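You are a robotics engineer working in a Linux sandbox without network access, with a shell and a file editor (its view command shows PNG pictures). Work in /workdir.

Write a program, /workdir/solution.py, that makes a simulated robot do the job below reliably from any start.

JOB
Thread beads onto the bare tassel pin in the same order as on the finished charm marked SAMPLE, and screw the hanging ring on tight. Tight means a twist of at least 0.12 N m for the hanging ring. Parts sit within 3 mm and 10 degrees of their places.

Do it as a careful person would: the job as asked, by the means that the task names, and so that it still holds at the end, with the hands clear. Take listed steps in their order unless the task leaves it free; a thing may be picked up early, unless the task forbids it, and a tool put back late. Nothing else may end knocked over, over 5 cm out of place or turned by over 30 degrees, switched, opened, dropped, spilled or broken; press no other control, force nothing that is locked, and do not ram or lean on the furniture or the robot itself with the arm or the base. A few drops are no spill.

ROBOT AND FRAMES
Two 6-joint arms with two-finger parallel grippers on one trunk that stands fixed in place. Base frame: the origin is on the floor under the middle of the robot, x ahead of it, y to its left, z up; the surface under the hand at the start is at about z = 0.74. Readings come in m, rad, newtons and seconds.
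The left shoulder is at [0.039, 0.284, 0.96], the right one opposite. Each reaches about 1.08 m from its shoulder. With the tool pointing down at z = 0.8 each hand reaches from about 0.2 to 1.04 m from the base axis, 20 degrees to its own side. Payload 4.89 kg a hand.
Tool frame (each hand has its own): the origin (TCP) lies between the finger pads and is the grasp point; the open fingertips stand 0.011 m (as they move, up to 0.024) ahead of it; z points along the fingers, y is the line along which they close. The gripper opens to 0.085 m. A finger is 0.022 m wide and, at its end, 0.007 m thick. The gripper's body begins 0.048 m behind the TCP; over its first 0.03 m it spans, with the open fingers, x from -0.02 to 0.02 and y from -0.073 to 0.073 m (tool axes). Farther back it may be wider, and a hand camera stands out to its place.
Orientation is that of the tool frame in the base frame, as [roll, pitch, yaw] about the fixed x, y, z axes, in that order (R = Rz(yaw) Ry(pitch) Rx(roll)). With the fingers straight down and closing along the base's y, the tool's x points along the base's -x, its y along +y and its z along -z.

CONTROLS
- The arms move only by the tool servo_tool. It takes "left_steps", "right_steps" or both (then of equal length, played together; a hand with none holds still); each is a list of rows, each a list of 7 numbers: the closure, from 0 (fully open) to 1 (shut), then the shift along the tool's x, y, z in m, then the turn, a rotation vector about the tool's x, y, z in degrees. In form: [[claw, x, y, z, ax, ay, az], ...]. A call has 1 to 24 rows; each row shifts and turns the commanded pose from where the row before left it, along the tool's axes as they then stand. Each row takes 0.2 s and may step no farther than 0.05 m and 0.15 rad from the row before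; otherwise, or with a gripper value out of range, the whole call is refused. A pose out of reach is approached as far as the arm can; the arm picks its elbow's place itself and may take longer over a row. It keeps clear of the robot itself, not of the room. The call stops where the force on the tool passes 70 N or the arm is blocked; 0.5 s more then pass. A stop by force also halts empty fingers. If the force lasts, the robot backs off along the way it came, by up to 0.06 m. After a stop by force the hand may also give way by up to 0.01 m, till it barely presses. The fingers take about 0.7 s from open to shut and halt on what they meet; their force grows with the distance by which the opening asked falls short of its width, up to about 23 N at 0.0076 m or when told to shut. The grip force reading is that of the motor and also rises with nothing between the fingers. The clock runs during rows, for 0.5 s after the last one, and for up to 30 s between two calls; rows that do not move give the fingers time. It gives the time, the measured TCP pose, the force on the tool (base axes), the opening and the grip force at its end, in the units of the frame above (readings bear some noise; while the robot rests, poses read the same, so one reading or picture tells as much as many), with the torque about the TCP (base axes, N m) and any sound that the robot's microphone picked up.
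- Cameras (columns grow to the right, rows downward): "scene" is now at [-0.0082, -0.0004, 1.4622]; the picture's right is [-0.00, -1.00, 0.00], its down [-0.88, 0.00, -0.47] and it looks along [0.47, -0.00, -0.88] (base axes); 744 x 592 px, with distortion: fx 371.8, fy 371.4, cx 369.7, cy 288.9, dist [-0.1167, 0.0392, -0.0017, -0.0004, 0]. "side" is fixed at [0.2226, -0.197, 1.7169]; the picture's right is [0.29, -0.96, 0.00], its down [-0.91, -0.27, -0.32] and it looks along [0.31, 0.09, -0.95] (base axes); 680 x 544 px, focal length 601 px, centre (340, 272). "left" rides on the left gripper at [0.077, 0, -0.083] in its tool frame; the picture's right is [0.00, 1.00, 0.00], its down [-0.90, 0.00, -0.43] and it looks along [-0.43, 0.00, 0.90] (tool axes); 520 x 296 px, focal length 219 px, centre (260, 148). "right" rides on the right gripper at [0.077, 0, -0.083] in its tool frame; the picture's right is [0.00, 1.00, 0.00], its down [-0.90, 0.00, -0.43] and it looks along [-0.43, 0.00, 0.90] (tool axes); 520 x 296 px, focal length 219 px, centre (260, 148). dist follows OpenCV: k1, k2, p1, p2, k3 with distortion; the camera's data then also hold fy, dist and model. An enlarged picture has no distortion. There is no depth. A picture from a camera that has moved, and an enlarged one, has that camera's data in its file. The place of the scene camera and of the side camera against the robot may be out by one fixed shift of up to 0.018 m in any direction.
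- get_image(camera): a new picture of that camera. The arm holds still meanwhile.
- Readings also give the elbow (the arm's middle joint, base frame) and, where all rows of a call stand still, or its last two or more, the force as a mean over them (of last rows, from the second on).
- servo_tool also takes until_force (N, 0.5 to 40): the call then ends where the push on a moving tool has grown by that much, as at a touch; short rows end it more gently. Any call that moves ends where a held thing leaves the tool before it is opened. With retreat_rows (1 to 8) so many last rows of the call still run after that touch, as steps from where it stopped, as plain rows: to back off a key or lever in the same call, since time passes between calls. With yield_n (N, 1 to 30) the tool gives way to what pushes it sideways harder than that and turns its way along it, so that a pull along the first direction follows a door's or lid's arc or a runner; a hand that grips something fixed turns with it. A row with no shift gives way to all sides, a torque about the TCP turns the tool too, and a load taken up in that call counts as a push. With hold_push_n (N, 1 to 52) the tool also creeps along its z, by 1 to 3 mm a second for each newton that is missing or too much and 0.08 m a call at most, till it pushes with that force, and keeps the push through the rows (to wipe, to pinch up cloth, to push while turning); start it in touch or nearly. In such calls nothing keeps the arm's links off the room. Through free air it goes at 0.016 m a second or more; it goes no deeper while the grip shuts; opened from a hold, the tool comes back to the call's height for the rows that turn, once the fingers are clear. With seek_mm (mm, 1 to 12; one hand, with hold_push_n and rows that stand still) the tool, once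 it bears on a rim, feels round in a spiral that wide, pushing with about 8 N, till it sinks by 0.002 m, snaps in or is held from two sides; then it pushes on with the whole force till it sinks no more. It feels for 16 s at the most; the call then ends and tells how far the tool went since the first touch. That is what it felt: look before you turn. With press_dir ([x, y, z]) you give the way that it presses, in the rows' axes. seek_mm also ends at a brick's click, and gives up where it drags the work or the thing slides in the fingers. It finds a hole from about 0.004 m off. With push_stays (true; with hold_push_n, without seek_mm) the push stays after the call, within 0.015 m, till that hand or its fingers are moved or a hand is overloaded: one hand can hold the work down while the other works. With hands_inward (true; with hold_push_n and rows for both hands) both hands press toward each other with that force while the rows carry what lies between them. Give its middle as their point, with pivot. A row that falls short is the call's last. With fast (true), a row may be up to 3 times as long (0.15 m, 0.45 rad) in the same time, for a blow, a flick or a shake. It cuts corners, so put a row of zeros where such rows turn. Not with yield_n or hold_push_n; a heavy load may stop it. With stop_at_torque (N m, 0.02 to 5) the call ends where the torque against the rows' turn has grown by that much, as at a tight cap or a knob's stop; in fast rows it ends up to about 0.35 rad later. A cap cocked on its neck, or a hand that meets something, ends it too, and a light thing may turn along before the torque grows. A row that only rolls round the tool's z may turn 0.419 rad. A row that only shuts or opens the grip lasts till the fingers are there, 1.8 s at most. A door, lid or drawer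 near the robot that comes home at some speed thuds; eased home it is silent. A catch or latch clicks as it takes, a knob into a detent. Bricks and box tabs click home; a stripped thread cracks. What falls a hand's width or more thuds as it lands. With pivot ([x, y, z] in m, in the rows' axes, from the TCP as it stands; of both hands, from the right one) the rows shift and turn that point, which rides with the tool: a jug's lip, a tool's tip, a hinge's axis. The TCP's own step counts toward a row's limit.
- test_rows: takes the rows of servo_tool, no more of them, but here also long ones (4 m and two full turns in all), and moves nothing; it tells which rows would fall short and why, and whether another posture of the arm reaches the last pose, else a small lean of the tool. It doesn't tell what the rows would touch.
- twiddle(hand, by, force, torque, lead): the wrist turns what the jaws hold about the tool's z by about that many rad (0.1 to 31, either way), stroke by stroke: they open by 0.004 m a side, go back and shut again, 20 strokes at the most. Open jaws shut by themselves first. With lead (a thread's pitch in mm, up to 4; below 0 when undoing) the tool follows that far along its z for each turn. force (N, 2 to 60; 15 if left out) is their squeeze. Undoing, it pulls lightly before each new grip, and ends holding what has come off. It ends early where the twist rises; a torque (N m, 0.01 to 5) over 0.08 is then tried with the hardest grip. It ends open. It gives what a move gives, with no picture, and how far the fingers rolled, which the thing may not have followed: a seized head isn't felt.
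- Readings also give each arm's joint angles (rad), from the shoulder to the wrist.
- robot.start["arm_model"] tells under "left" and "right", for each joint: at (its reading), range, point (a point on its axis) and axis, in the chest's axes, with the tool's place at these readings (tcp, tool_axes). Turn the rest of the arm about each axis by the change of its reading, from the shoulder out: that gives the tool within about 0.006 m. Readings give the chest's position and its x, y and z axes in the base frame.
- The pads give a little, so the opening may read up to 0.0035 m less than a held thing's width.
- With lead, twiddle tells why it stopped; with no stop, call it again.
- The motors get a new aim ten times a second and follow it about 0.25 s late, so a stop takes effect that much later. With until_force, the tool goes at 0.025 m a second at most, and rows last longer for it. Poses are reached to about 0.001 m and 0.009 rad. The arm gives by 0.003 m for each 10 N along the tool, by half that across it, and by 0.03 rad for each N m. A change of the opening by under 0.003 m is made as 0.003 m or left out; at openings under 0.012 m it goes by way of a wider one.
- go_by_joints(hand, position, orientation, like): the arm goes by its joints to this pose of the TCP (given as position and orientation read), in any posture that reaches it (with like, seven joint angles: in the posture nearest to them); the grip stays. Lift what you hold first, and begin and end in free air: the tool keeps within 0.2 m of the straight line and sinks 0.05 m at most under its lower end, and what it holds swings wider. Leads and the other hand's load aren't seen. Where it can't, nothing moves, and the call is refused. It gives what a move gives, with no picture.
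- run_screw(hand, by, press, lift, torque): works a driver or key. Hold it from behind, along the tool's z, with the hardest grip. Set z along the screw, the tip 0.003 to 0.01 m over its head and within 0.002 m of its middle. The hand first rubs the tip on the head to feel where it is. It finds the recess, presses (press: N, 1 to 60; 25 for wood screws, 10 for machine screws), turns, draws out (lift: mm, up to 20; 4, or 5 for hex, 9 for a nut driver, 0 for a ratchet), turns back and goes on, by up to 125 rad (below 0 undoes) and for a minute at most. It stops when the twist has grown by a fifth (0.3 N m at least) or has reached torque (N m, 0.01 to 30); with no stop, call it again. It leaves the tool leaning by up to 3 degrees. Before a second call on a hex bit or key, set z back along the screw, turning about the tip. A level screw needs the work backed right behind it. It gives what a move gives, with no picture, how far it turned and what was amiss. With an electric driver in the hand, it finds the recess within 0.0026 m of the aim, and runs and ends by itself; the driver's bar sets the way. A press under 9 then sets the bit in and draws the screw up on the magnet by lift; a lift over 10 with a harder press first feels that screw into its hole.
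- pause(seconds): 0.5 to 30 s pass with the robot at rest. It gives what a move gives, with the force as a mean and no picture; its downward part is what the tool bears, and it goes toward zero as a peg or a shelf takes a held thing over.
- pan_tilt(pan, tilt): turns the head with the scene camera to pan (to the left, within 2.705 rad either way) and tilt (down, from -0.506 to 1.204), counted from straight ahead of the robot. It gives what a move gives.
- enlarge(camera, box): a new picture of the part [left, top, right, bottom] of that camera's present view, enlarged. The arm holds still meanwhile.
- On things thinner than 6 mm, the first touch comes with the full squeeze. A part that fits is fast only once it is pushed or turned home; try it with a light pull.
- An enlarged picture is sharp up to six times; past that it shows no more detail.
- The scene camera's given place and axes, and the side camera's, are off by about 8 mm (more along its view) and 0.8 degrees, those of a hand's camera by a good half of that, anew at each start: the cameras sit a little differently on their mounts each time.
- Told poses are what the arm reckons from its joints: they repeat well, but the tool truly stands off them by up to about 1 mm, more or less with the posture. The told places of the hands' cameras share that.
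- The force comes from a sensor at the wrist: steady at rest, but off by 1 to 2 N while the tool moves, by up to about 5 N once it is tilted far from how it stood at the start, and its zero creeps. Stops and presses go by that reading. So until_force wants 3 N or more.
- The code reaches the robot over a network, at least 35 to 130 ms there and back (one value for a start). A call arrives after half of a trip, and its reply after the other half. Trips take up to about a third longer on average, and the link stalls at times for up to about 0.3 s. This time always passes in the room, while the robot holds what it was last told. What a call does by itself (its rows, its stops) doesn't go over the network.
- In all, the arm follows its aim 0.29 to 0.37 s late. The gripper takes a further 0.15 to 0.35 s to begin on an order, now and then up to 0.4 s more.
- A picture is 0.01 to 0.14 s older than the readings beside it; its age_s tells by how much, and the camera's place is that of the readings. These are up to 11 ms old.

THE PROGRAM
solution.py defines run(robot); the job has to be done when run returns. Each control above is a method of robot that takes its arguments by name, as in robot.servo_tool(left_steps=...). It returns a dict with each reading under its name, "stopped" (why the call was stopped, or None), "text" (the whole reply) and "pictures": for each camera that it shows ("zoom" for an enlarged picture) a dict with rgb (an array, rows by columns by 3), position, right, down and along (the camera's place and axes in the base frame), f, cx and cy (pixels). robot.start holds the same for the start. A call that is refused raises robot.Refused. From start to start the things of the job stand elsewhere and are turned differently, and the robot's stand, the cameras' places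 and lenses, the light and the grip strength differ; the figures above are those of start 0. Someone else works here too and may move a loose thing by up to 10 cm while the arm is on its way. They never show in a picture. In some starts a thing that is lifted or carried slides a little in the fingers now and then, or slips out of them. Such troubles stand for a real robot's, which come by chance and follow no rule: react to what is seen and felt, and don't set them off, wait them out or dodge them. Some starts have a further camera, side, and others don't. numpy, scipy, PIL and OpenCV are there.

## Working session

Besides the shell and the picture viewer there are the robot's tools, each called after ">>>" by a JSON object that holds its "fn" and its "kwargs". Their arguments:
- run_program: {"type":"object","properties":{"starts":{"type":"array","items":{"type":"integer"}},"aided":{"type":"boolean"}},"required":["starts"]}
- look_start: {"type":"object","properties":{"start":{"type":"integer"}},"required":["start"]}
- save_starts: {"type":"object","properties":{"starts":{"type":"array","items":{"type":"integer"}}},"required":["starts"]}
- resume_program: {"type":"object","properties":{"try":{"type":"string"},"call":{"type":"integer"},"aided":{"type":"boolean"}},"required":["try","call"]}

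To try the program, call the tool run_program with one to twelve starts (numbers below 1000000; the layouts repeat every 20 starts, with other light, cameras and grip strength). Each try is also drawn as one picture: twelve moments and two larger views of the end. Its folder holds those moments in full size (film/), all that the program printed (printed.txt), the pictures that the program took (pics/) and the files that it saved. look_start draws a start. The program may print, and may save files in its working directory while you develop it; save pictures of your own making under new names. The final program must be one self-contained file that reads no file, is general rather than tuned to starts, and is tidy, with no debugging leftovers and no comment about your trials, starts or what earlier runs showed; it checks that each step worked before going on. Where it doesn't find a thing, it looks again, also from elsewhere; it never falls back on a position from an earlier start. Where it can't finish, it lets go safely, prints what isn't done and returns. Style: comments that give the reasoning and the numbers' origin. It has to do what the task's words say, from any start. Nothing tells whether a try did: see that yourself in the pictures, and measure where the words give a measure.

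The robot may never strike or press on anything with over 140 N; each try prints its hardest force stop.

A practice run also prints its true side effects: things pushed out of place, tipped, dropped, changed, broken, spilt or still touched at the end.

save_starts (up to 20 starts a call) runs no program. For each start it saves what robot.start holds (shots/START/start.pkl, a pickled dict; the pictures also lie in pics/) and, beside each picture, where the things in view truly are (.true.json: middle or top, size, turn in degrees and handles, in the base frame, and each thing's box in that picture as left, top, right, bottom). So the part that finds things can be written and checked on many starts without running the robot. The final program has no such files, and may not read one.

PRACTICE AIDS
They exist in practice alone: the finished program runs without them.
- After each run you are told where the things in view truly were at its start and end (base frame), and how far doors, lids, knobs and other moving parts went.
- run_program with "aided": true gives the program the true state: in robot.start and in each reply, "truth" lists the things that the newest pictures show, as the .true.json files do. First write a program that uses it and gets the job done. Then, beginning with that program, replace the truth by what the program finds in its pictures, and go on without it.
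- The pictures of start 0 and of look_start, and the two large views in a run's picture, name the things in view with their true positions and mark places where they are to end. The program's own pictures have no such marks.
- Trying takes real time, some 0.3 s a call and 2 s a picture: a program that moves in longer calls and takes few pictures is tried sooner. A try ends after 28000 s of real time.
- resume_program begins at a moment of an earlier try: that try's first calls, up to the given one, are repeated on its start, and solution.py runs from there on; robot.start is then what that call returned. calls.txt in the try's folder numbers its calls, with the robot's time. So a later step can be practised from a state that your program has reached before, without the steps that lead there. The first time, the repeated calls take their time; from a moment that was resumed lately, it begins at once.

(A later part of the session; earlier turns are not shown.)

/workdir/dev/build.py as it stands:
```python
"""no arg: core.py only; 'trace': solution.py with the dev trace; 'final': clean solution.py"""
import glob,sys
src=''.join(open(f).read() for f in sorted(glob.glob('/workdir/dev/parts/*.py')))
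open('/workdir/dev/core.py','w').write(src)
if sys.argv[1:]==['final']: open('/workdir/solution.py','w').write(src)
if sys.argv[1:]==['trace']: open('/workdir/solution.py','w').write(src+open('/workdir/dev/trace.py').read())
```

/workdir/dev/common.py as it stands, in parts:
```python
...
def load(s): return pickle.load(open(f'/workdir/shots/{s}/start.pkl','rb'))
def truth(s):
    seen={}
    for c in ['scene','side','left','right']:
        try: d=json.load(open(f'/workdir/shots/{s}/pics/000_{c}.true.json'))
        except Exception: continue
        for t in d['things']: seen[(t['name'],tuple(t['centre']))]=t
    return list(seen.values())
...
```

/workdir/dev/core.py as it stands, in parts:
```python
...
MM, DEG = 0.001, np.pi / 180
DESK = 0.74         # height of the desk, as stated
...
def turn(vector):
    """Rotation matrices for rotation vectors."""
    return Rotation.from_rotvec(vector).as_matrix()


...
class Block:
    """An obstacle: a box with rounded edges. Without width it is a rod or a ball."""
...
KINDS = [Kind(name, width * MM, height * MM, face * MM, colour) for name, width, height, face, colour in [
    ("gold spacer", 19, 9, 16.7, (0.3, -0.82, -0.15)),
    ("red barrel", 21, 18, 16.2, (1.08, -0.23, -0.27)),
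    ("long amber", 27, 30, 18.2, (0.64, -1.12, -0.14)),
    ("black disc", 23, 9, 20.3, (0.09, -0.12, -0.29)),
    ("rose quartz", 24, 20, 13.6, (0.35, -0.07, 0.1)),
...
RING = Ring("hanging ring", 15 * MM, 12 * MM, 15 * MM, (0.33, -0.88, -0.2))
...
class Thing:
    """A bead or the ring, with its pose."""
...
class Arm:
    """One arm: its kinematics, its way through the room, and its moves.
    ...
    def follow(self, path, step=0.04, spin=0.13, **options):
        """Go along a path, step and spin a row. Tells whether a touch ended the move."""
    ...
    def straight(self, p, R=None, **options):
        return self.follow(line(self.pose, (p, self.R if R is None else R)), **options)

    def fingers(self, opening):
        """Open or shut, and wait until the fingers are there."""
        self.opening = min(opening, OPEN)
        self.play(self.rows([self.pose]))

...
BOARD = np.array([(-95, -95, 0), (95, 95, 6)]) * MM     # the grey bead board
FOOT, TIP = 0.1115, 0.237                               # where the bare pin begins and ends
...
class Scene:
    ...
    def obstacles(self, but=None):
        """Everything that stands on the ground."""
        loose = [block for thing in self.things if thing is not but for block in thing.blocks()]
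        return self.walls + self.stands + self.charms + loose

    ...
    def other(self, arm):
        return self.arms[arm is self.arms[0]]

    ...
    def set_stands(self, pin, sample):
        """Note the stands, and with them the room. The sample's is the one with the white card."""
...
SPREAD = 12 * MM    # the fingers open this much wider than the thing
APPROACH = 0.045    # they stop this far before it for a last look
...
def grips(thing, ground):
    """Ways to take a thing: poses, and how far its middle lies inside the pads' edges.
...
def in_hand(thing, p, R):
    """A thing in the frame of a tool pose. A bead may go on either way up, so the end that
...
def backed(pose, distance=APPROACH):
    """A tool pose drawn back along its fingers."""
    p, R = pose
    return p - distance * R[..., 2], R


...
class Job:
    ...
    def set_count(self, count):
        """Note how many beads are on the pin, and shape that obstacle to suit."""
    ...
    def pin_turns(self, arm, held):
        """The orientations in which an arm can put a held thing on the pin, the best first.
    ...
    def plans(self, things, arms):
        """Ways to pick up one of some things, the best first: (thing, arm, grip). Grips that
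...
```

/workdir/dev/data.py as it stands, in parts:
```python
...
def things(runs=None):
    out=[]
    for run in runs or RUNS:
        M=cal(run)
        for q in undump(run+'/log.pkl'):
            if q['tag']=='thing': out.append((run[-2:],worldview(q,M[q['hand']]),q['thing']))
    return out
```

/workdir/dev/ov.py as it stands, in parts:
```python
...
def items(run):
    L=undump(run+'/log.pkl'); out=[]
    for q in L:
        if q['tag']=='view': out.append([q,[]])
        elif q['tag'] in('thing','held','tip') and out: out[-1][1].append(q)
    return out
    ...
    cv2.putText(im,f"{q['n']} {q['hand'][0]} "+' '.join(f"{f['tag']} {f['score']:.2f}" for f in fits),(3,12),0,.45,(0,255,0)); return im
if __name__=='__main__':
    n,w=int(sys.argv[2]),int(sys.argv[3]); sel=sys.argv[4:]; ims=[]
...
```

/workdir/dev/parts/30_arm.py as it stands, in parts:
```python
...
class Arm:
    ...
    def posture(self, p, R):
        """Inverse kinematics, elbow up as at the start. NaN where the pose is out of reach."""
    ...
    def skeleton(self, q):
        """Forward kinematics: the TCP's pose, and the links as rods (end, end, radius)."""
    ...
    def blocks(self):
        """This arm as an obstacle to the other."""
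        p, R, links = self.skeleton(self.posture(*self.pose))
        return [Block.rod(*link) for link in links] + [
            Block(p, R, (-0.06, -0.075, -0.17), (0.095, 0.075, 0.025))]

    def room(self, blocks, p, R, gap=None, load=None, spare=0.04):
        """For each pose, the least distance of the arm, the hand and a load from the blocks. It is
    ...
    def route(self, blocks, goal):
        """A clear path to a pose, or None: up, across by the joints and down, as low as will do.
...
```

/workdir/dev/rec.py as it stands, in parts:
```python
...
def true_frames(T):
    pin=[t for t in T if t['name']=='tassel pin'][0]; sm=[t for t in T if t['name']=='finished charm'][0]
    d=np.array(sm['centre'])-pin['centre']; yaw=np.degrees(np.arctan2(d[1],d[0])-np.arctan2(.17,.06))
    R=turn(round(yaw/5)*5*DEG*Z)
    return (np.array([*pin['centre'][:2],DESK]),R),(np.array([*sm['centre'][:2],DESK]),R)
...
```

```bash
cd /workdir; grep -l -i "left the tool\|slip" runs/*/printed.txt runs/*/calls.txt runs/*/trace.txt 2>/dev/null; ls runs/004_start0 runs/016_start0; for r in 003 004 005 006; do echo == $r; head -c 1800 runs/${r}_start0/printed.txt; done
```

```text
runs/003_start0/printed.txt
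runs/004_start0/printed.txt
runs/005_start0/printed.txt
runs/004_start0:
calls.txt
film
film.png
pics
printed.txt
solution.py

runs/016_start0:
calls.txt
film
film.png
log.pkl
pics
printed.txt
solution.py
trace.txt
== 003
c=0.2 t 1.3 p [0.5547, -0.3262, 1.0889] F [0.2, 0.0, 0.0] T [-0.01, 0.02, 0.0] gap 0.0684 ff 0.0
c=0.4 t 2.8 p [0.5547, -0.3262, 1.0889] F [-0.2, 0.0, 0.1] T [0.0, -0.03, 0.0] gap 0.0511 ff 0.1
c=0.5 t 3.9 p [0.5547, -0.3262, 1.0889] F [-0.1, 0.1, 0.0] T [-0.01, -0.01, 0.0] gap 0.0425 ff 0.1
c=0.6 t 5.2 p [0.5547, -0.3262, 1.0889] F [0.1, 0.0, 0.0] T [0.0, 0.02, 0.0] gap 0.0343 ff 0.0
c=0.7 t 6.3 p [0.5547, -0.3262, 1.0889] F [0.0, 0.2, 0.3] T [-0.02, 0.0, 0.0] gap 0.0252 ff 0.0
c=0.8 t 7.6 p [0.5547, -0.3262, 1.0889] F [0.0, 0.1, 0.0] T [-0.02, 0.01, 0.0] gap 0.0173 ff 0.1
c=0.9 t 8.7 p [0.5547, -0.3262, 1.0889] F [0.0, 0.1, 0.2] T [-0.01, 0.0, 0.0] gap 0.0084 ff 0.1
c=1.0 t 10.0 p [0.5547, -0.3262, 1.0888] F [0.0, 0.2, 0.2] T [-0.02, 0.0, 0.0] gap 0.0 ff 16.7
c=0.5 t 11.5 p [0.5547, -0.3262, 1.0889] F [0.1, -0.1, 0.1] T [0.01, 0.02, 0.0] gap 0.0427 ff 0.0
(array([-0.8,  0. ,  0.3]), array([-0.2059, -0.1145, -0.0342]))
(array([-0.5, -0.2,  0.4]), array([ 0.0233, -0.    , -0.034 ]))
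(array([ 0.3, -0.3,  0.3]), array([ 0.0233, -0.    , -0.034 ]))
(array([-0.7,  0.2, -0.3]), array([-0.0912,  0.1146, -0.0339]))
(array([-0.2, -0.2, -0.6]), array([-0.0913,  0.    , -0.034 ]))
(array([0.6, 0. , 0.5]), array([ 0.0233, -0.    , -0.034 ]))
 t 21.3 p [0.2946, -0.096, 0.767] F [0.5, 0.3, -0.3] T [-0.05, 0.07, 0.0] gap 0.0427 ff 0.0
shut t 22.7 p [0.2944, -0.096, 0.7668] F [0.5, 0.1, -0.4] T [-0.01, 0.08, 0.01] gap 0.0211 ff 22.7
STOP stopped in row 4 (right hand): the held thing left the tool; the commanded pose is now the measured one
(array([-0.8,  0.5, -0.1]), array([ 0.0912, -0.1146, -0.0339]))
 t 26.8 p [0.4372, -0.1095, 1.0284] F [-0.2, 0.1, 0.1] T [-0.03, -0.03, -0.01] gap 0.0 ff 16.2
 t 28.3 p [0.4383, -0.1102, 1.0074] F [0.0, 0.6, 0.7] T [-0.1, 0.0, 0.01] gap 0.0 ff 16.9
== 004
gold spacer bead t 9.4 p [0.3323, 0.0242, 0.7648] F [0.1, 0.2, 0.0] T [-0.03, 0.01, 0.01] gap 0.0312 ff 0.0
shut t 10.7 p [0.3322, 0.0242, 0.7647] F [0.1, 0.1, -0.3] T [-0.02, 0.01, 0.01] gap 0.0185 ff 22.8
 t 15.6 p [0.4377, -0.1095, 1.0221] F [-0.4, 0.7, -0.4] T [-0.11, -0.06, 0.0] gap 0.0185 ff 22.8
in t 20.5 p [0.4386, -0.1105, 0.9895] F [0.0, 0.2, 0.1] T [-0.03, 0.0, 0.0] gap 0.018 ff 22.8
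down t 24.0 p [0.4382, -0.1096, 0.9366] F [0.2, 0.6, 0.6] T [-0.09, 0.03, 0.0] gap 0.018 ff 22.9
['left_mean force', 'right_mean force', "right joints allow a turn about the tool's z of"] time_s: 25.1
red barrel bead t 31.5 p [0.2305, -0.2226, 0.8024] F [-0.5, -0.2, 0.1] T [0.0, -0.08, 0.0] gap 0.0341 ff 0.1
shut t 32.8 p [0.2306, -0.2225, 0.8024] F [-0.1, 0.2, 0.0] T [-0.04, -0.02, 0.0] gap 0.0 ff 16.8
 t 37.8 p [0.4377, -0.1104, 1.0226] F [0.0, 0.8, 0.0] T [-0.11, -0.01, -0.01] gap 0.0 ff 17.2
STOP stopped in row 9 (right hand): the force on the tool changed by as much as was asked; the commanded pose now lies on the row's line, as far along as the tool got
in t 41.2 p [0.4385, -0.1093, 1.0011] F [-0.2, 0.1, 0.6] T [-0.04, -0.01, 0.0] gap 0.0 ff 17.2
STOP stopped in row 2 (right hand): the force on the tool changed by as much as was asked; the commanded pose now lies on the row's line, as far along as the tool got
down t 42.2 p [0.4386, -0.1097, 1.0011] F [0.1, 0.8, 1.0] T [-0.12, 0.03, -0.01] gap 0.0 ff 17.6
['left_mean force', 'right_mean force', "right joints allow a turn about the tool's z of"] time_s: 43.5
long amber bead t 50.0 p [0.3445, -0.1038, 0.7653] F [0.3, 0.8, 0.2] T [-0.11, 0.05, 0.01] gap 0.0389 ff 0.0
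shut t 51.2 p [0.3444, -0.1039, 0.7653] F [0.2, 0.7, 0.3] T [-0.09, 0.04, 0.01] gap 0.0259 ff 23.4
 t 55.5 p [0.4384, -0.1101, 1.0215] F [-0.8, 0.8, -0.4] T [-0.1== 005
gold spacer bead t 11.1 p [0.3321, 0.023, 0.7648] F [0.0, 0.3, -0.1] T [-0.05, 0.01, 0.01] gap 0.0175 ff 22.8
down t 21.1 p [0.4384, -0.1091, 0.9363] F [-0.1, -0.3, -0.2] T [0.02, -0.02, 0.0] gap 0.0175 ff 22.4
red barrel bead t 31.1 p [0.2316, -0.222, 0.804] F [0.6, 0.2, 0.4] T [-0.03, 0.08, 0.0] gap 0.0 ff 18.3
STOP stopped in row 3 (right hand): the force on the tool changed by as much as was asked; the commanded pose now lies on the row's line, as far along as the tool got
down t 39.0 p [0.4378, -0.11, 1.0009] F [-0.4, 0.0, 0.4] T [-0.02, -0.05, -0.01] gap 0.0 ff 19.5
long amber bead t 48.5 p [0.3436, -0.1045, 0.7653] F [-0.5, 0.2, 0.4] T [-0.06, -0.07, 0.0] gap 0.0259 ff 22.8
STOP stopped in row 3 (right hand): the held thing left the tool; the commanded pose is now the measured one
STOP stopped in row 3 (right hand): the force on the tool changed by as much as was asked; the commanded pose now lies on the row's line, as far along as the tool got
down t 54.9 p [0.4383, -0.1102, 1.0007] F [0.2, 0.5, 0.8] T [-0.08, 0.03, 0.01] gap 0.0 ff 19.1
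black disc bead t 64.9 p [0.2942, -0.0963, 0.7641] F [0.1, 0.3, 1.1] T [-0.02, 0.01, 0.01] gap 0.0211 ff 22.5
down t 74.5 p [0.4374, -0.1097, 0.9378] F [0.3, 0.5, -0.1] T [-0.09, 0.02, -0.01] gap 0.0211 ff 22.8
rose quartz bead t 84.9 p [0.2426, -0.1021, 0.7653] F [-0.3, 0.5, -0.7] T [-0.07, -0.05, 0.0] gap 0.0 ff 16.7
STOP stopped in row 3 (right hand): the force on the tool changed by as much as was asked; the commanded pose now lies on the row's line, as far along as the tool got
down t 91.8 p [0.4375, -0.1104, 1.0011] F [0.5, 0.7, 1.3] T [-0.11, 0.06, 0.0] gap 0.0 ff 16.7
white disc bead t 101.7 p [0.5575, -0.137, 0.7644] F [-0.7, 0.6, 0.3] T [-0.08, -0.1, 0.0] gap 0.0228 ff 22.9
down t 109.9 p [0.4383, -0.1106, 0.966] F [0.== 006
ring t 166.0 p [0.3218, -0.1619, 0.7682] F [0.5, 0.1, -0.4] T [-0.02, 0.06, 0.0] gap 0.0149 ff 23.2
[5.411, -0.524] off 0.028200000000000003
STOP stopped in row 3 (right hand): the force on the tool changed by as much as was asked; the commanded pose now lies on the row's line, as far along as the tool got
touch t 180.1 p [0.4384, -0.1099, 1.0018] F [-0.5, 0.6, 0.5] T [-0.1, -0.06, 0.01] gap 0.0149 ff 22.7
turn t 181.6 p [0.4382, -0.11, 1.0016] F [0.0, -0.1, 3.1] T [-0.02, 0.06, 0.02] gap 0.0149 ff 22.9
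turn t 183.1 p [0.4381, -0.11, 1.0015] F [0.1, 0.1, 2.8] T [-0.01, 0.05, 0.03] gap 0.0149 ff 23.0
turn t 184.8 p [0.4379, -0.11, 1.0013] F [-0.2, 0.4, 2.4] T [-0.07, -0.01, 0.03] gap 0.0149 ff 22.5
turn t 186.3 p [0.4378, -0.1097, 1.0009] F [-0.1, 0.4, 3.0] T [-0.07, 0.01, 0.02] gap 0.0149 ff 22.6
time_s: 186.3
left_position: [0.4001, 0.4492, 1.1501]
left_orientation: [3.141, 0.0, -3.142]
left_contact_force: [0.2, 0.5, 0.7]
left_torque: [-0.07, 0.04, -0.01]
left_finger_gap: 0.0852
left_finger_force: 0.0
left_joint angles: [-0.489, -0.424, 0.0, 1.88, 1.456, 1.571, -0.489]
left_elbow: [-0.0907, 0.332, 1.347]
right_position: [0.4378, -0.1097, 1.0009]
right_orientation: [-3.14, 0.003, 1.747]
right_contact_force: [-0.1, 0.4, 3.0]
right_torque: [-0.07, 0.01, 0.02]
right_finger_gap: 0.0149
right_finger_force: 22.6
right_joint angles: [0.412, 0.012, 0.0, 1.927, 1.939, 1.574, 1.806]
right_elbow: [0.0621, -0.411, 1.385]
right joints allow a turn about the tool's z of: [1.222, -4.712]
chest position: [-0.0, 0.0001, 0.96]
chest axes: [[1.0, 0.0, 0.0], [0.0, 1.0, 0.0], [0.0, 0.0, 1.0]]
head pan, tilt: [-0.005, 1.08]
```

```bash
cd /workdir; cat dev/common.py | head -40; ls shots/3 shots/3/pics; python - <<'E'
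import json
for s in (3,):
    T=json.load(open(f'/workdir/shots/{s}/pics/'+sorted(__import__('os').listdir(f'/workdir/shots/{s}/pics'))[2]))
    print(str(T)[:1500])
E
grep -A40 "== grip hanging" runs/016_start0/trace.txt | cut -c1-150
```

```text
import numpy as np, cv2, pickle, json, glob
def proj(p, X):
    d = np.asarray(X,float) - np.asarray(p['position'])
    z = d @ np.asarray(p['along'])
    x, y = d @ np.asarray(p['right']) / z, d @ np.asarray(p['down']) / z
    if 'dist' in p:
        k1,k2,p1,p2,k3 = p['dist']; r2=x*x+y*y
        s=1+k1*r2+k2*r2*r2+k3*r2**3
        x,y = x*s+2*p1*x*y+p2*(r2+2*x*x), y*s+p1*(r2+2*y*y)+2*p2*x*y
    return np.stack([p['cx']+p['f']*x, p['cy']+p.get('fy',p['f'])*y],-1)
def load(s): return pickle.load(open(f'/workdir/shots/{s}/start.pkl','rb'))
def truth(s):
    seen={}
    for c in ['scene','side','left','right']:
        try: d=json.load(open(f'/workdir/shots/{s}/pics/000_{c}.true.json'))
        except Exception: continue
        for t in d['things']: seen[(t['name'],tuple(t['centre']))]=t
    return list(seen.values())
def tile(ims,n,size=None):
    if size: ims=[cv2.resize(i,size,interpolation=cv2.INTER_AREA if i.shape[1]>size[0] else cv2.INTER_CUBIC) for i in ims]
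    h=max(i.shape[0] for i in ims); w=max(i.shape[1] for i in ims)
    rows=(len(ims)+n-1)//n
    out=np.zeros((rows*h,n*w,3),np.uint8)
    for k,i in enumerate(ims): out[k//n*h:k//n*h+i.shape[0],k%n*w:k%n*w+i.shape[1]]=i
    return out
def pic(path):
    p=json.load(open(path[:-4]+'.json'))
    p={k:(np.array(v) if isinstance(v,list) else v) for k,v in p.items()}
    p['rgb']=cv2.imread(path)[:,:,::-1].copy()
    return p
shots/3:
pics
start.pkl

shots/3/pics:
000_left.json
000_left.png
000_left.true.json
000_right.json
000_right.png
000_right.true.json
000_scene.json
000_scene.png
000_scene.true.json
000_side.json
000_side.png
000_side.true.json
{'time_s': 0.0, 'things': [{'name': 'gold spacer bead', 'centre': [0.966, -0.012, 0.744], 'size': [0.019, 0.019, 0.009], 'yaw': -39.0, 'tilt': 0, 'foot_top_z': [0.74, 0.749]}, {'name': 'red barrel bead', 'centre': [0.813, 0.05, 0.749], 'size': [0.021, 0.021, 0.018], 'yaw': -55.0, 'tilt': 0, 'foot_top_z': [0.74, 0.758], 'box': [125, 212, 135, 221]}, {'name': 'long amber bead', 'centre': [0.723, 0.246, 0.755], 'size': [0.027, 0.027, 0.03], 'yaw': -135.0, 'tilt': 0, 'foot_top_z': [0.74, 0.77], 'box': [196, 182, 209, 196]}, {'name': 'black disc bead', 'centre': [1.034, 0.236, 0.75], 'size': [0.023, 0.023, 0.009], 'yaw': 146.0, 'tilt': 0, 'foot_top_z': [0.746, 0.755], 'box': [208, 270, 216, 277]}, {'name': 'rose quartz bead', 'centre': [0.766, 0.146, 0.75], 'size': [0.024, 0.024, 0.02], 'yaw': 53.0, 'tilt': 0, 'foot_top_z': [0.74, 0.76]}, {'name': 'white disc bead', 'centre': [0.664, 0.356, 0.744], 'size': [0.023, 0.023, 0.009], 'yaw': -162.0, 'tilt': 0, 'foot_top_z': [0.74, 0.749], 'box': [244, 160, 254, 169]}, {'name': 'green jade bead', 'centre': [0.717, 0.31, 0.747], 'size': [0.019, 0.019, 0.014], 'yaw': 119.0, 'tilt': 0, 'foot_top_z':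 [0.74, 0.754], 'box': [226, 180, 234, 189]}, {'name': 'gold spacer bead', 'centre': [0.654, 0.274, 0.744], 'size': [0.019, 0.019, 0.009], 'yaw': 55.0, 'tilt': 0, 'foot_top_z': [0.74, 0.749], 'box': [208, 156, 217, 165]}, {'name': 'hanging ring', 'centre': [0.871, 0.085, 0.757], 'size': [0.02, 0.015, 0.035], 'yaw': -14.0, 'tilt': 0, 'foot_top_z':
[291 t=326] == grip hanging ring right lean 0 [0.0, 0.0, 19.6] [0.4, 0.2, 2.5, 0.0, 0.0, -1.2]
[295 t=334] fingers 0 14.9 z 764.9 F [ 0.   0.1 -0.1] Tz 0.01
[297 t=336] held hanging ring [-0.5, -0.1, 20.4] moved [-1.1, 0.8, 1.4] turned [-0.9 -0.5 -1.4] 0.74
[297 t=336]    inspect tilt 1/0 err [0.2, 0.1, -1.5]
[300 t=339] tip [438.3, -110.1, 977.0] moved [0.4, 0.3] 0.54 0
[302 t=340] held hanging ring [-0.9, -0.0, 21.0] moved [-0.3, 0.1, 0.5] turned [-0.1  0.  -0.4] 0.64
[302 t=340]    inspect tilt 0/1 err [0.3, 0.9, -2.4]
[304 t=341] held hanging ring [-1.1, -0.0, 21.3] moved [-0.2, -0.0, 0.3] turned [-0.1  1.1 -0.3] 0.63
[304 t=341]    inspect tilt 1/1 err [-0.1, 1.2, -2.7]
[305 t=344] put_on entered 5.4 F [-0.3  0.7  1.4]
[306 t=349]    twist False z 998.2 F [0. 0. 5.] Tz 0.03 [0.973, 1.008]
[307 t=351] fingers 32.4 31.9 z 998.2 F [ 0.3  0.2 -0.2] Tz 0.01
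[309 t=358]    twist False z 1012.8 F [ 0.4  0.2 -0.1] Tz 0.0 [0.973, 1.008]
[310 t=359] fingers 0 4.1 z 1012.7 F [-0.5  0.  -0.2] Tz -0.01
[311 t=366]    twist False z 1012.0 F [ 0.3 -0.2 -0.4] Tz 0.02 [0.973, 1.008]
[312 t=367] fingers 32.4 31.9 z 1013.3 F [ 0.1  0.5 -0.3] Tz 0.0
[313 t=372]    twist False z 1013.0 F [-0.1  0.   0. ] Tz 0.0 [0.973, 1.007]
[314 t=374] fingers 0 4.1 z 1013.0 F [-0.6 -0.1  0.1] Tz 0.01
[315 t=380]    twist False z 1012.8 F [ 0.3 -0.3 -0.4] Tz 0.02 [0.972, 1.007]
[316 t=381] fingers 32.4 31.9 z 1012.7 F [ 0.8  0.  -0.6] Tz 0.0
[317 t=386]    twist False z 1013.1 F [ 0.2 -0.4 -0.5] Tz 0.0 [0.972, 1.007]
[318 t=388] fingers 0 4.1 z 1013.1 F [-0.2 -0.4 -0.4] Tz 0.02
[319 t=394]    twist False z 1012.8 F [ 0.2  0.3 -0.2] Tz 0.02 [0.972, 1.007]
[320 t=395] fingers 32.4 31.9 z 1012.8 F [ 0.2  0.4 -0.2] Tz -0.01
[321 t=400]    twist False z 1012.6 F [ 0.1  0.5 -0.3] Tz 0.01 [0.972, 1.006]
[322 t=402] fingers 0 4.1 z 1012.7 F [-0.1  0.3 -0.2] Tz 0.01
[323 t=407]    twist False z 1012.2 F [ 0.  -0.1 -0.3] Tz 0.02 [0.971, 1.006]
[324 t=409] fingers 32.4 31.9 z 1013.2 F [-0.4 -0.2 -0.3] Tz -0.01
[325 t=414]    twist False z 1012.7 F [ 0.1  0.6 -0.3] Tz 0.01 [0.971, 1.006]
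[326 t=416] fingers 0 4.1 z 1012.6 F [-0.5  0.3 -0.4] Tz 0.02
[327 t=422]    twist False z 1012.4 F [ 0.8  0.4 -0.6] Tz 0.02 [0.971, 1.006]
[328 t=423] fingers 32.4 31.9 z 1012.6 F [ 0.1  0.4 -0.1] Tz 0.0
[329 t=428]    twist False z 1013.1 F [0.7 0.2 0. ] Tz -0.01 [0.971, 1.005]
[330 t=430] fingers 0 4.1 z 1013.1 F [ 0.7 -0.2 -0.4] Tz -0.01
[331 t=438]    twist False z 1012.8 F [ 0.4 -0.1  0. ] Tz 0.01 [0.97, 1.005]
[332 t=440] fingers 32.4 31.9 z 1012.8 F [ 0.2  0.  -0.2] Tz -0.01
[333 t=445]    twist False z 1012.8 F [0.3 0.3 0.1] Tz 0.01 [0.97, 1.005]
[334 t=447] fingers 0 4.1 z 1012.8 F [ 0.5  0.2 -0.2] Tz 0.0
[335 t=455] STOP stopped in row 24 (right hand): the torque grew by the amount asked; the commanded pose is now the measured on
[335 t=455]    twist True z 1012.0 F [-0.1 -0.3 -0.3] Tz -0.01 [0.97, 1.005]
[336 t=456]    twist False z 1012.2 F [ 0.7 -1.1  0.2] Tz 0.03 [0.97, 1.004]
```

```bash
cd /workdir; cat > dev/t_plan.py <<'E'
"""plan check with truth: t_plan.py [starts]"""
import sys; sys.path.insert(0,'/workdir/dev')
from rec import *; from common import load, truth
import time
BY={k.name:k for k in KINDS+[RING]}
class Fake:
    def __init__(s,st): s.start=st
def world(s):
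    st=load(s); T=truth(s); job=Job(Fake(st)); sc=job.scene
    pin,sm=true_frames(T); sc.set_stands(pin,sm); job.tip=pin[0]+TIP*Z
    job.order=[BY[n] for n in ('gold spacer','red barrel','long amber','black disc','rose quartz','white disc','green jade','gold spacer')]
    for t in T:
        name=t['name'].replace(' bead','')
        if 'board' in t['name']:
            sc.board=np.r_[t['centre'][:2],DESK],turn(t['yaw']*DEG*Z); sc.ground.append(Block(*sc.board,*BOARD+[(-MM,-MM,0),(MM,MM,0)]))
        if name in BY:
            R=turn(t['yaw']*DEG*Z)@turn(t['tilt']*DEG*(Y if len(sys.argv)<9 else X)); c=np.array(t['centre'])
            if name=='hanging ring': c=c-R[:,2]*.0112
            if t['tilt']<1: c[2]=(DESK+.006 if t['foot_top_z'][0]>.743 else DESK)+BY[name].height/2
            sc.things.append(Thing(BY[name],c,R))
    for a in sc.arms: a.p,a.R=a.skeleton(sc.PARK)[:2]
    job.set_count(0); return job,T
if __name__=='__main__':
  for s in map(int,sys.argv[1:] or range(20)):
    job,T=world(s); sc=job.scene; row=f'{s:2d} '; t0=time.time()
    for k,kind in enumerate(job.order+[RING]):
        job.set_count(k); got=None
        for i,(thing,arm,grip) in enumerate(islice(job.plans([t for t in sc.things if t.kind is kind],sc.arms),12)):
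            arm.gap=kind.width+SPREAD
            if arm.route(sc.ground+sc.obstacles()+sc.other(arm).blocks(),backed(grip)): got=1; break
        if not got: row+=f'| {kind.name[:3]} NONE{np.round([t for t in sc.things if t.kind is kind][0].t[:2],2).tolist()} '; continue
        row+=f"| {kind.name[:3]} {arm.name[0]}{np.degrees(np.arccos(-grip[1][2,2])):.0f}"+('' if job.pin_turns(arm,in_hand(thing,*grip)) else ' DETOUR')+(f' #{i}' if i else '')+' '
        sc.things.remove(thing)
    print(row,f'{time.time()-t0:.0f}s',flush=True)
E
python dev/build.py; python - <<'E'
import sys; sys.path.insert(0,'/workdir/dev')
from common import *
print([ (t['name'],t['centre'],t.get('yaw')) for t in truth(8) if 'bead' not in t['name'][-4:] or t['tilt']>3])
E
python dev/t_plan.py
```

```text
[('long amber bead', [0.456, 0.004, 0.752], -91.0), ('hanging ring', [0.42, 0.038, 0.757], 13.0), ('finished charm', [0.548, 0.11, 0.885], -90.0), ('rubber band tin', [0.523, 0.34, 0.761], -93.0), ('tassel pin', [0.488, -0.06, 0.871], -90.0), ('paper clip box', [0.428, 0.34, 0.76], -86.0), ('bead board', [0.443, -0.239, 0.743], -91.0)]
 0 | gol l0 | red l10 | lon r0 | bla r0 | ros r0 | whi r0 | gre l0 | gol r20 | han r0  5s
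 1 | gol r0 | red r0 | lon r10 | bla r0 | ros r20 | whi r20 | gre l0 | gol r0 | han r10  5s
 2 | gol r0 | red r0 | lon r0 | bla r0 | ros r0 | whi r10 | gre l0 | gol l0 | han r0  5s
 3 | gol l0 | red l0 | lon l0 | bla NONE[1.03, 0.24] | ros l0 | whi l0 | gre l0 | gol l30 | han l0  3s
 4 | gol r0 | red r0 | lon l0 | bla NONE[0.7, -0.16] | ros r0 | whi NONE[0.5, -0.27] | gre r0 | gol r20 | han l0  4s
 5 | gol l0 | red r0 | lon r20 | bla r0 | ros r0 | whi r0 | gre l0 | gol r20 | han r0  5s
 6 | gol l0 | red r10 | lon r10 | bla r0 | ros r0 | whi r10 | gre r0 | gol l0 | han r0  5s
 7 | gol l0 | red NONE[0.68, -0.14] | lon r0 | bla l0 | ros r0 | whi r0 | gre l0 | gol l0 | han r0  5s
 8 | gol r10 | red r0 | lon l20 | bla r0 | ros r0 | whi r0 | gre l0 | gol r20 | han l0  5s
 9 | gol l0 | red r0 | lon r0 | bla r10 | ros r0 | whi l0 | gre r0 | gol l10 | han r0  5s
10 | gol r0 | red r10 | lon r0 | bla l0 | ros r0 | whi r0 | gre r50 | gol r10 | han r20 DETOUR  4s
11 | gol l0 | red r0 | lon r10 | bla r0 | ros r10 | whi r10 | gre l0 | gol r0 | han r0  5s
12 | gol l0 | red l10 | lon l20 | bla NONE[0.95, 0.33] | ros l10 | whi l0 | gre l10 | gol l0 | han l0  3s
13 | gol l0 | red l0 | lon r10 | bla r0 | ros r10 | whi r0 | gre r0 | gol r20 | han r0  5s
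14 | gol r0 | red r20 | lon r0 | bla r0 | ros r0 | whi r0 | gre l0 | gol r0 | han r0  5s
15 | gol r0 | red r10 | lon r0 | bla l0 | ros r10 | whi r0 | gre r10 | gol r0 | han r0  5s
16 | gol r0 | red r0 | lon r10 | bla r0 | ros r0 | whi r10 | gre l0 | gol r0 | han l0  5s
17 | gol r0 | red r0 | lon r10 | bla r0 | ros r0 | whi r0 | gre l0 | gol l0 | han r20 DETOUR  5s
18 | gol l0 | red r0 | lon r10 | bla l0 | ros r10 | whi r20 | gre l0 | gol r0 | han r10  4s
19 | gol r0 | red r0 | lon l0 | bla l0 | ros r20 | whi r0 | gre r10 | gol r10 | han l10  5s
```

```bash
cd /workdir; cat > dev/t_why.py <<'E'
import sys; sys.path.insert(0,'/workdir/dev')
from t_plan import *
s,name=int(sys.argv[1]),sys.argv[2]
job,T=world(s); sc=job.scene
th=[t for t in sc.things if t.kind.name.startswith(name)][0]
for k in job.order[:job.order.index(th.kind)] if th.kind is not RING else job.order:
    sc.things.remove([t for t in sc.things if t.kind is k][0])
print('pin',sc.pin[0],'in desk frame',(th.t-sc.pin[0])@sc.pin[1], 'board',(sc.board[0]-sc.pin[0])@sc.pin[1])
p,R,hold=grips(th,sc.ground); print(len(p))
for arm in sc.arms:
    q=arm.posture(p,R); ok=((q>arm.LOW+.04)&(q<arm.HIGH-.04)).all(-1); print(arm.name,'ik',ok.sum())
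    if not ok.any(): continue
    w=th.kind.width
    groups=dict(ground=sc.ground,**{f'w{i}':[b] for i,b in enumerate(sc.walls)},stands=sc.stands,charms=sc.charms,loose=[b for t in sc.things if t is not th for b in t.blocks()])
    rooms={k:np.min([arm.room(b,*backed((p,R),d),w+SPREAD*(k!='ground')) for d in (0,APPROACH)],0) for k,b in groups.items()}
    tot=np.min(list(rooms.values()),0)
    for i in np.argsort(-tot)[:8]:
        print('  lean',round(np.degrees(np.arccos(-R[i,2,2]))),'hold',round(hold[i]*1e3,1),q[i].round(2),{k:round(v[i]*1e3) for k,v in rooms.items() if v[i]<.012})
E
python dev/t_why.py 3 black; python dev/t_why.py 12 black; python dev/ov.py 016_start12 3 520 0 34
```

```text
Traceback (most recent call last):
  File "/workdir/dev/t_why.py", line 8, in <module>
    print('pin',sc.pin[0],'in desk frame',(th.t-sc.pin[0])@sc.pin[1], 'board',(sc.board[0]-sc.pin[0])@sc.pin[1])
                                                                               ~~~~~~~~^^^
TypeError: 'NoneType' object is not subscriptable
Traceback (most recent call last):
  File "/workdir/dev/t_why.py", line 8, in <module>
    print('pin',sc.pin[0],'in desk frame',(th.t-sc.pin[0])@sc.pin[1], 'board',(sc.board[0]-sc.pin[0])@sc.pin[1])
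                                                                               ~~~~~~~~^^^
TypeError: 'NoneType' object is not subscriptable
```

View /workdir/runs/016_start12/film.png

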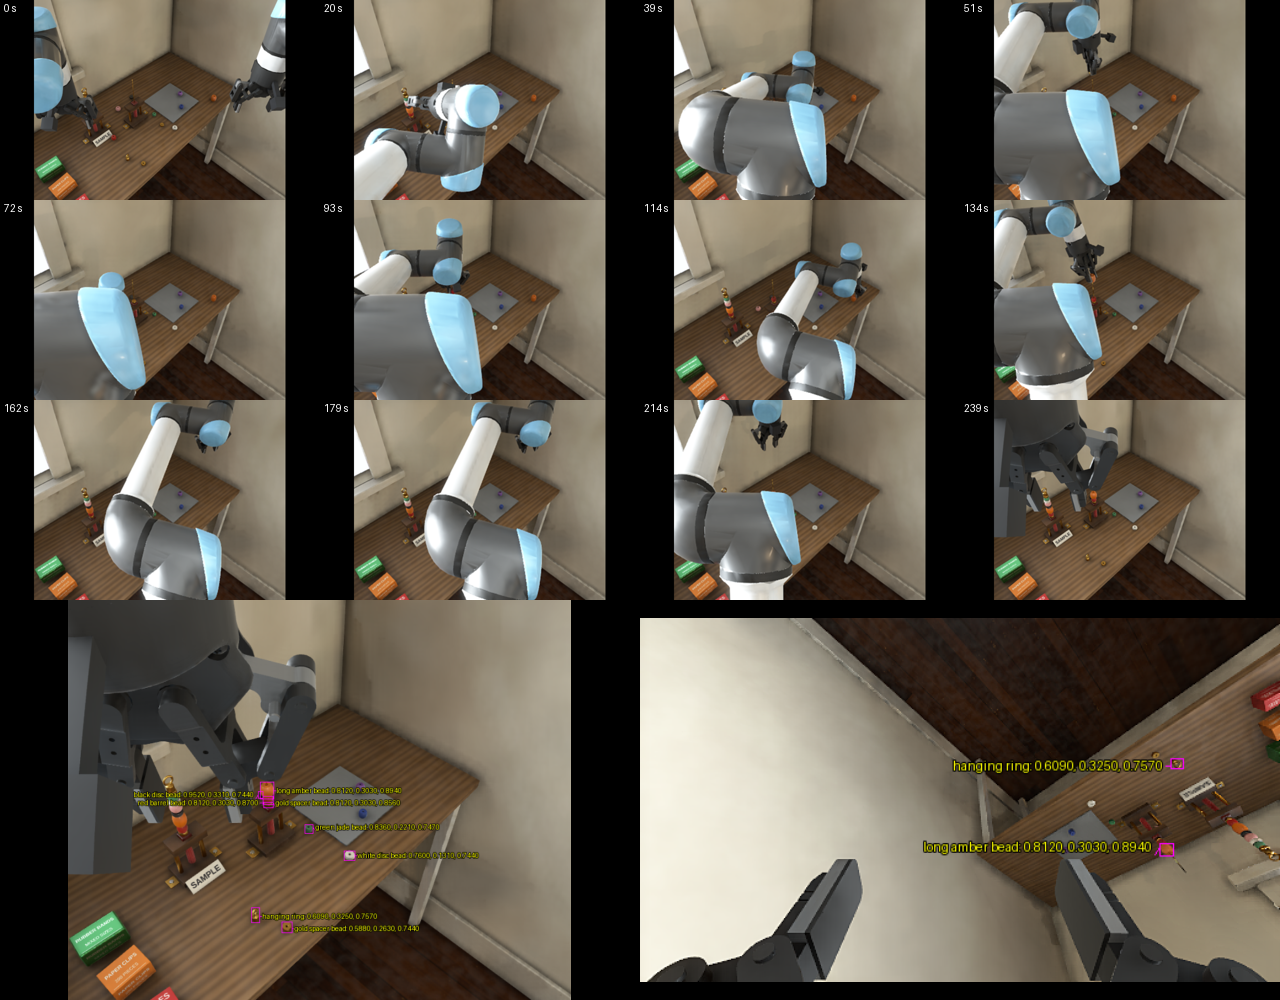

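```bash
cd /workdir; grep board runs/016_start{3,12}/trace.txt; python - <<'E'
s=open('/workdir/dev/t_plan.py').read()
s=s.replace("    for t in T:\n        name","    extra={3:([0,0,0],0),12:([0,0,0],0)}\n    for t in T:\n        name")
open('/workdir/dev/t_plan.py','w').write(s)
s=open('/workdir/dev/t_why.py').read()
s=s.replace(", 'board',(sc.board[0]-sc.pin[0])@sc.pin[1])",")")
open('/workdir/dev/t_why.py','w').write(s)
E
python dev/t_why.py 3 black; python dev/t_why.py 12 black
```

```text
runs/016_start3/trace.txt:[31 t=22] settle board_outline [747.6, 511.8, 740.0] 0.07
runs/016_start3/trace.txt:[48 t=36] settle board_outline [761.7, 506.6, 740.0] 0.06
runs/016_start3/trace.txt:[57 t=43] settle board_outline [1005.1, 161.1, 740.0] 0.94
runs/016_start12/trace.txt:[35 t=26] settle board_outline [866.1, 191.7, 740.0] 0.33
runs/016_start12/trace.txt:[45 t=32] settle board_outline [922.0, 137.1, 740.0] 0.96
pin [0.812 0.303 0.74 ] in desk frame [ 0.1096 -0.2044  0.0105]
312
left ik 59
  lean 20 hold 6.0 [-0.08  1.42  0.31  0.33  0.12  2.82] {'ground': 1, 'charms': -4}
  lean 20 hold 6.0 [-0.08  1.42  0.31  0.33  0.12 -0.32] {'ground': 1, 'charms': -4}
  lean 20 hold 6.0 [-0.01  1.38  0.38  0.31 -0.17 -2.65] {'ground': 1, 'charms': -7}
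  lean 20 hold 6.0 [-0.01  1.38  0.38  0.31 -0.17  0.49] {'ground': 1, 'charms': -7}
  lean 20 hold 6.0 [-0.03  1.36  0.43  0.34 -0.08  0.22] {'ground': 1, 'charms': -10}
  lean 20 hold 6.0 [-0.03  1.36  0.43  0.34 -0.08 -2.92] {'ground': 1, 'charms': -10}
  lean 20 hold 6.0 [-0.06  1.37  0.41  0.35  0.02 -0.05] {'ground': 1, 'charms': -11}
  lean 50 hold 4.9 [-0.22  1.54  0.31  0.57  0.7  -0.79] {'ground': 1, 'stands': -22, 'charms': 0}
right ik 0
pin [0.812 0.303 0.74 ] in desk frame [ 0.1188 -0.0792  0.0045]
312
left ik 173
  lean 20 hold 2.4 [ 0.14  1.17  0.75  0.04 -0.35 -1.7 ] {'ground': 1, 'w4': 11, 'w5': 0, 'charms': 1}
  lean 20 hold 2.4 [ 0.14  1.17  0.75  0.04 -0.35  1.45] {'ground': 1, 'w4': -1, 'w5': 0, 'charms': 1}
  lean 20 hold 2.4 [-0.04  1.32  0.42 -0.02  0.35 -1.62] {'ground': 1, 'charms': -2}
  lean 20 hold 2.4 [-0.04  1.32  0.42 -0.02  0.35  1.53] {'ground': 1, 'charms': -2}
  lean 40 hold 1.9 [-0.09  1.14  1.06  0.49  0.52  2.4 ] {'ground': 1, 'stands': -3, 'charms': 7}
  lean 40 hold 1.9 [-0.09  1.14  1.06  0.49  0.52 -0.74] {'ground': 1, 'stands': -3, 'charms': 7}
  lean 10 hold 2.9 [ 0.01  1.33  0.38 -0.04  0.17 -1.83] {'ground': 1, 'charms': -4}
  lean 10 hold 2.9 [ 0.01  1.33  0.38 -0.04  0.17  1.31] {'ground': 1, 'charms': -4}
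right ik 0
```

```bash
cd /workdir; grep -B12 -A3 "TROUBLE" runs/016_start4/trace.txt | grep -v "identify None \[\(89\|88\)" | cut -c1-160 | uniq | head -70; echo =====3;  grep -B8 -A8 -m1 "TROUBLE" runs/016_start3/trace.txt | cut -c1-160; echo ====18; grep -B6 -A14 -m1 "TROUBLE" runs/016_start18/trace.txt | cut -c1-160
```

```text
[27 t=18] settle stand_outline [747.9, 109.1, 740.0] 0.6
[28 t=18] stack ['gold ', 'red b', 'long ', 'black', 'rose ', 'white', 'green', 'gold ']
[31 t=22] settle board_outline [597.7, -257.7, 740.0] 0.95
[33 t=22] identify purple amethyst [596.0, -318.0, 750.0] tilt 0/0 err [-0.6, -1.8, 0.1]
[34 t=22] identify blue barrel [532.0, -256.0, 750.0] tilt 0/0 err [-0.6, -1.8, -0.0]
[35 t=22] identify gold spacer [640.0, -246.0, 750.0] tilt 0/0 err [0.1, -1.5, 0.3]
[36 t=22] identify black disc [696.0, -164.0, 750.0] tilt 20/19 err [0.1, -2.4, -0.3]
[37 t=22] identify rose quartz [766.0, -162.0, 750.0] tilt 0/0 err [0.4, -1.9, 0.2]
[38 t=22] identify white disc [494.0, -274.0, 750.0] tilt 24/23 err [-0.8, -0.9, -0.3]
[39 t=22] identify None [666.0, -146.0, 750.0] None
[40 t=27] fingers 31.0 31.4 z 1061.1 F [ 0.5  0.6 -0.2] Tz 0.0
[44 t=29] identify None [640.1, -246.5, 750.3] None
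[44 t=29] TROUBLE in reach_for Trouble('the gold spacer is no longer where it was')
[48 t=32] identify red barrel [526.0, -400.0, 750.0] tilt 0/0 err [1.3, -1.8, -0.0]
[49 t=32] identify gold spacer [596.0, -198.0, 750.0] tilt 0/0 err [1.7, -1.5, 0.4]
[53 t=36] identify gold spacer [597.7, -197.5, 750.4] tilt 0/0 err [0.3, -0.8, 0.2]
--
[123 t=123]    inspect tilt 1/1 err [0.5, -0.0, 0.6]
[125 t=124] held long amber [0.3, 0.0, 15.8] moved [0.0, -0.0, -0.0] turned [0. 0. 0.] 0.94
[125 t=124]    inspect tilt 0/1 err [0.8, 0.0, 0.3]
[126 t=127] put_on entered 8.4 F [0.  0.4 0.3]
[128 t=132] fingers 39.0 39.7 z 935.5 F [-0.1  0.6  0.6] Tz 0.01
[130 t=134] identify long amber [688.2, -60.2, 893.5] tilt 0/0 err [0.8, -0.2, -0.2]
[131 t=136] fingers 35.0 35.5 z 1035.2 F [ 0.1  0.3 -0.4] Tz -0.01
[137 t=148] identify gold spacer [742.0, -40.0, 750.0] tilt 0/0 err [0.6, 1.6, 1.2]
[138 t=148] identify None [736.0, -76.0, 750.0] None
[139 t=148] identify black disc [698.1, -162.4, 747.7] tilt 20/19 err [0.3, -0.1, -0.7]
[144 t=158] identify black disc [698.3, -160.1, 747.3] tilt 22/19 err [-0.6, -1.1, -0.5]
[149 t=167] identify black disc [697.4, -161.1, 747.5] tilt 20/19 err [1.8, -0.6, -0.2]
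[149 t=167] TROUBLE in reach_for Trouble('no steady grip was found for the black disc')
[154 t=175] identify None [694.0, -246.0, 750.0] None
[155 t=175] identify black disc [699.8, -160.6, 747.8] tilt 22/19 err [-0.5, -0.8, -0.7]
[159 t=179] identify black disc [697.5, -160.8, 747.3] tilt 22/19 err [-0.2, -0.9, -0.5]
=====3
[66 t=48] fingers 31.0 31.6 z 1052.3 F [-1.5 -0.5 -0.4] Tz 0.06
[70 t=51] identify gold spacer [966.6, -10.9, 744.5] tilt 0/0 err [0.0, 0.3, 0.0]
[71 t=54] fingers 31.0 30.7 z 1368.9 F [ 1.3 -0.4 -0.8] Tz 0.0
[79 t=67] identify gold spacer [966.0, -11.7, 744.0] tilt 0/0 err [-0.6, 0.2, 0.1]
[79 t=67] == grip gold spacer right lean -20 [8.0, -0.0, 22.4] [0.3, 1.4, 0.3, 0.3, 0.1, -0.2]
[83 t=74] fingers 0 17.7 z 767.9 F [ 0.  -0.9  0.4] Tz 0.02
[85 t=76] held gold spacer [8.2, 0.0, 22.7] moved [-0.3, -0.2, 0.5] turned [-0.   0.1  0.1] 0.93
[85 t=76]    inspect tilt 0/1 err [0.6, 0.5, -0.6]
[85 t=76] TROUBLE in sight_pin Trouble("the gold spacer can't be brought to the pin as it is held")
[90 t=85] fingers 31.0 31.3 z 766.9 F [-0.7  0.1  2.2] Tz -0.05
[91 t=87] set down [726.6, 220.4, 815.8]
[97 t=98] identify long amber [720.0, 248.0, 750.0] tilt 0/0 err [-1.1, 0.5, 0.7]
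[98 t=98] identify green jade [716.0, 310.0, 750.0] tilt 0/0 err [-0.9, -0.1, -0.0]
[99 t=98] identify white disc [664.0, 356.0, 750.0] tilt 0/0 err [-0.6, 0.6, 0.0]
[100 t=98] identify gold spacer [654.0, 272.0, 750.0] tilt 0/0 err [-0.5, -0.0, 0.3]
[101 t=98] identify gold spacer [726.7, 220.7, 744.1] tilt 0/0 err [-0.7, 0.6, 0.2]
[105 t=104] identify None [764.0, 298.0, 750.0] None
====18
[67 t=60] fingers 31.0 31.3 z 933.7 F [1.4 0.  0.6] Tz 0.02
[69 t=62] identify gold spacer [488.0, -109.6, 856.0] tilt 0/0 err [-0.3, 0.8, -0.0]
[73 t=66] identify red barrel [460.0, -466.0, 750.0] tilt 0/0 err [0.7, 0.4, 0.0]
[74 t=66] identify None [744.0, -522.0, 750.0] None
[75 t=66] identify None [746.0, -476.0, 750.0] None
[79 t=71] identify None [459.7, -466.6, 749.0] None
[79 t=71] TROUBLE in reach_for Trouble('the red barrel is no longer where it was')
[83 t=74] identify red barrel [526.0, -454.0, 750.0] tilt 0/0 err [0.0, -0.6, 0.0]
[87 t=78] identify None [466.0, -408.0, 750.0] None
[88 t=78] identify red barrel [527.0, -455.6, 749.0] tilt 0/0 err [-0.1, -0.6, 0.1]
[88 t=78] == grip red barrel right lean 0 [0.0, 0.0, 16.3] [-0.4, 0.4, 2.3, 0.0, 0.0, -1.7]
[92 t=85] fingers 0 20.5 z 765.8 F [1.1 0.2 0.4] Tz 0.02
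[94 t=87] held red barrel [-0.2, -0.1, 18.0] moved [-0.9, -0.0, 1.3] turned [ 0.  -0.2 -0.1] 0.88
[94 t=87]    inspect tilt 1/1 err [0.5, 0.2, -0.8]
[97 t=91] tip [488.0, -109.9, 977.0] moved [0.0, -0.3] 0.77 0
[99 t=93] held red barrel [0.1, -0.0, 17.8] moved [0.2, 0.0, -0.1] turned [-0.1  0.3 -0.1] 0.88
[99 t=93]    inspect tilt 0/0 err [0.2, 0.2, -1.5]
[100 t=96] put_on entered 7.7 F [0.7 0.7 0.7]
[102 t=101] fingers 33.0 33.1 z 933.7 F [0.8 0.4 0.6] Tz 0.0
[104 t=103] identify red barrel [488.0, -109.9, 869.5] tilt 0/0 err [0.3, -0.2, -0.4]
[105 t=104] fingers 39.0 39.1 z 1031.9 F [ 0.7  0.3 -0.1] Tz 0.0
```

```bash
cd /workdir
cp solution.py dev/solution_016.py
cat > dev/exp_ring.py <<'E'

def T(r):
    t=[t for t in r.get('truth') or [] if t['name']=='hanging ring']
    return t and (t[0]['centre'],t[0]['tilt'],t[0]['yaw'],t[0]['foot_top_z'])
class Spy:
    def __init__(s,r): s._r=r; s.start=r.start; s.Refused=r.Refused; s.last={}
    def __getattr__(s,n):
        def call(**k):
            r=getattr(s._r,n)(**k)
            if isinstance(r,dict):
                s.last=r
                if r.get('stopped'): print('STOP',r['stopped'][:80])
                for l in r['text'].splitlines():
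                    if 'heard' in l: print(l)
            return r
        return call
def run(robot):
    robot=Spy(robot); arm=Arm(robot,'right'); arm.opening=0
    def show(tag): print(tag,np.round(arm.p*1000,1),'F',arm.force,'Tz',round(arm.torque@arm.R[:,2],3),'gap',arm.gap,T(robot.last))
    show('start')
    tip=np.array([.4381,-.1099,.977]); off=np.array([-.0001,0,.0186+.006])
    R=arm.R@turn(TILT*DEG*Y)
    arm.straight(tip+.006*Z-R@off,R,step=.01); show('over')
    arm.straight(arm.p-.012*Z,step=.0015,until_force=4); show('seated')
    def roll(a,axis,sink=0,**k):
        s=np.linspace(0,1,30)[:,None]; S=turn(s*a*-Z); p=axis+S@(arm.p-axis)-s*sink*Z
        return arm.follow((p,S@arm.R),spin=.135,**k)
    if FIRST:
        for i in range(3): roll(FIRST*DEG/3,tip,.0005); show('turned')
    arm.fingers(.032); show('open'); robot.pause(seconds=2); show('rest')
    arm.straight(arm.p+.05*Z,step=.01); show('up')
    robot.get_image(camera='right')
    yaw=np.arctan2(arm.R[1,1],arm.R[0,1])-np.pi/2+(FIRST>90)*np.pi
    R=turn(yaw*Z)@turn(np.pi*Y)
    if FIRST>90: roll(-np.pi*.99,arm.p)
    arm.straight(tip+.08*Z,R); arm.straight(tip+.036*Z,step=.01); show('down')
    for i in range(STROKES):
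        arm.fingers(0); show('shut')
        roll(np.pi/2,tip,.0005,stop_at_torque=.08); show('  turned')
        roll(np.pi/2-.02,tip,.0005,stop_at_torque=.08); show('  turned')
        arm.fingers(.032); arm.straight(arm.p+.0005*Z); roll(-np.pi+.02,tip); 
    show('end')
E
(cat dev/core.py; echo "TILT,FIRST,STROKES=0,0,2"; cat dev/exp_ring.py) > solution.py; sed -n 300,308p runs/016_start0/calls.txt | cut -c1-120
```

```text
300 338.7 s enlarge
301 339.8 s servo_tool
302 339.9 s enlarge
303 340.8 s servo_tool
304 340.9 s enlarge
305 343.6 s servo_tool
306 349.1 s servo_tool
307 351.1 s servo_tool
308 352.2 s servo_tool
```

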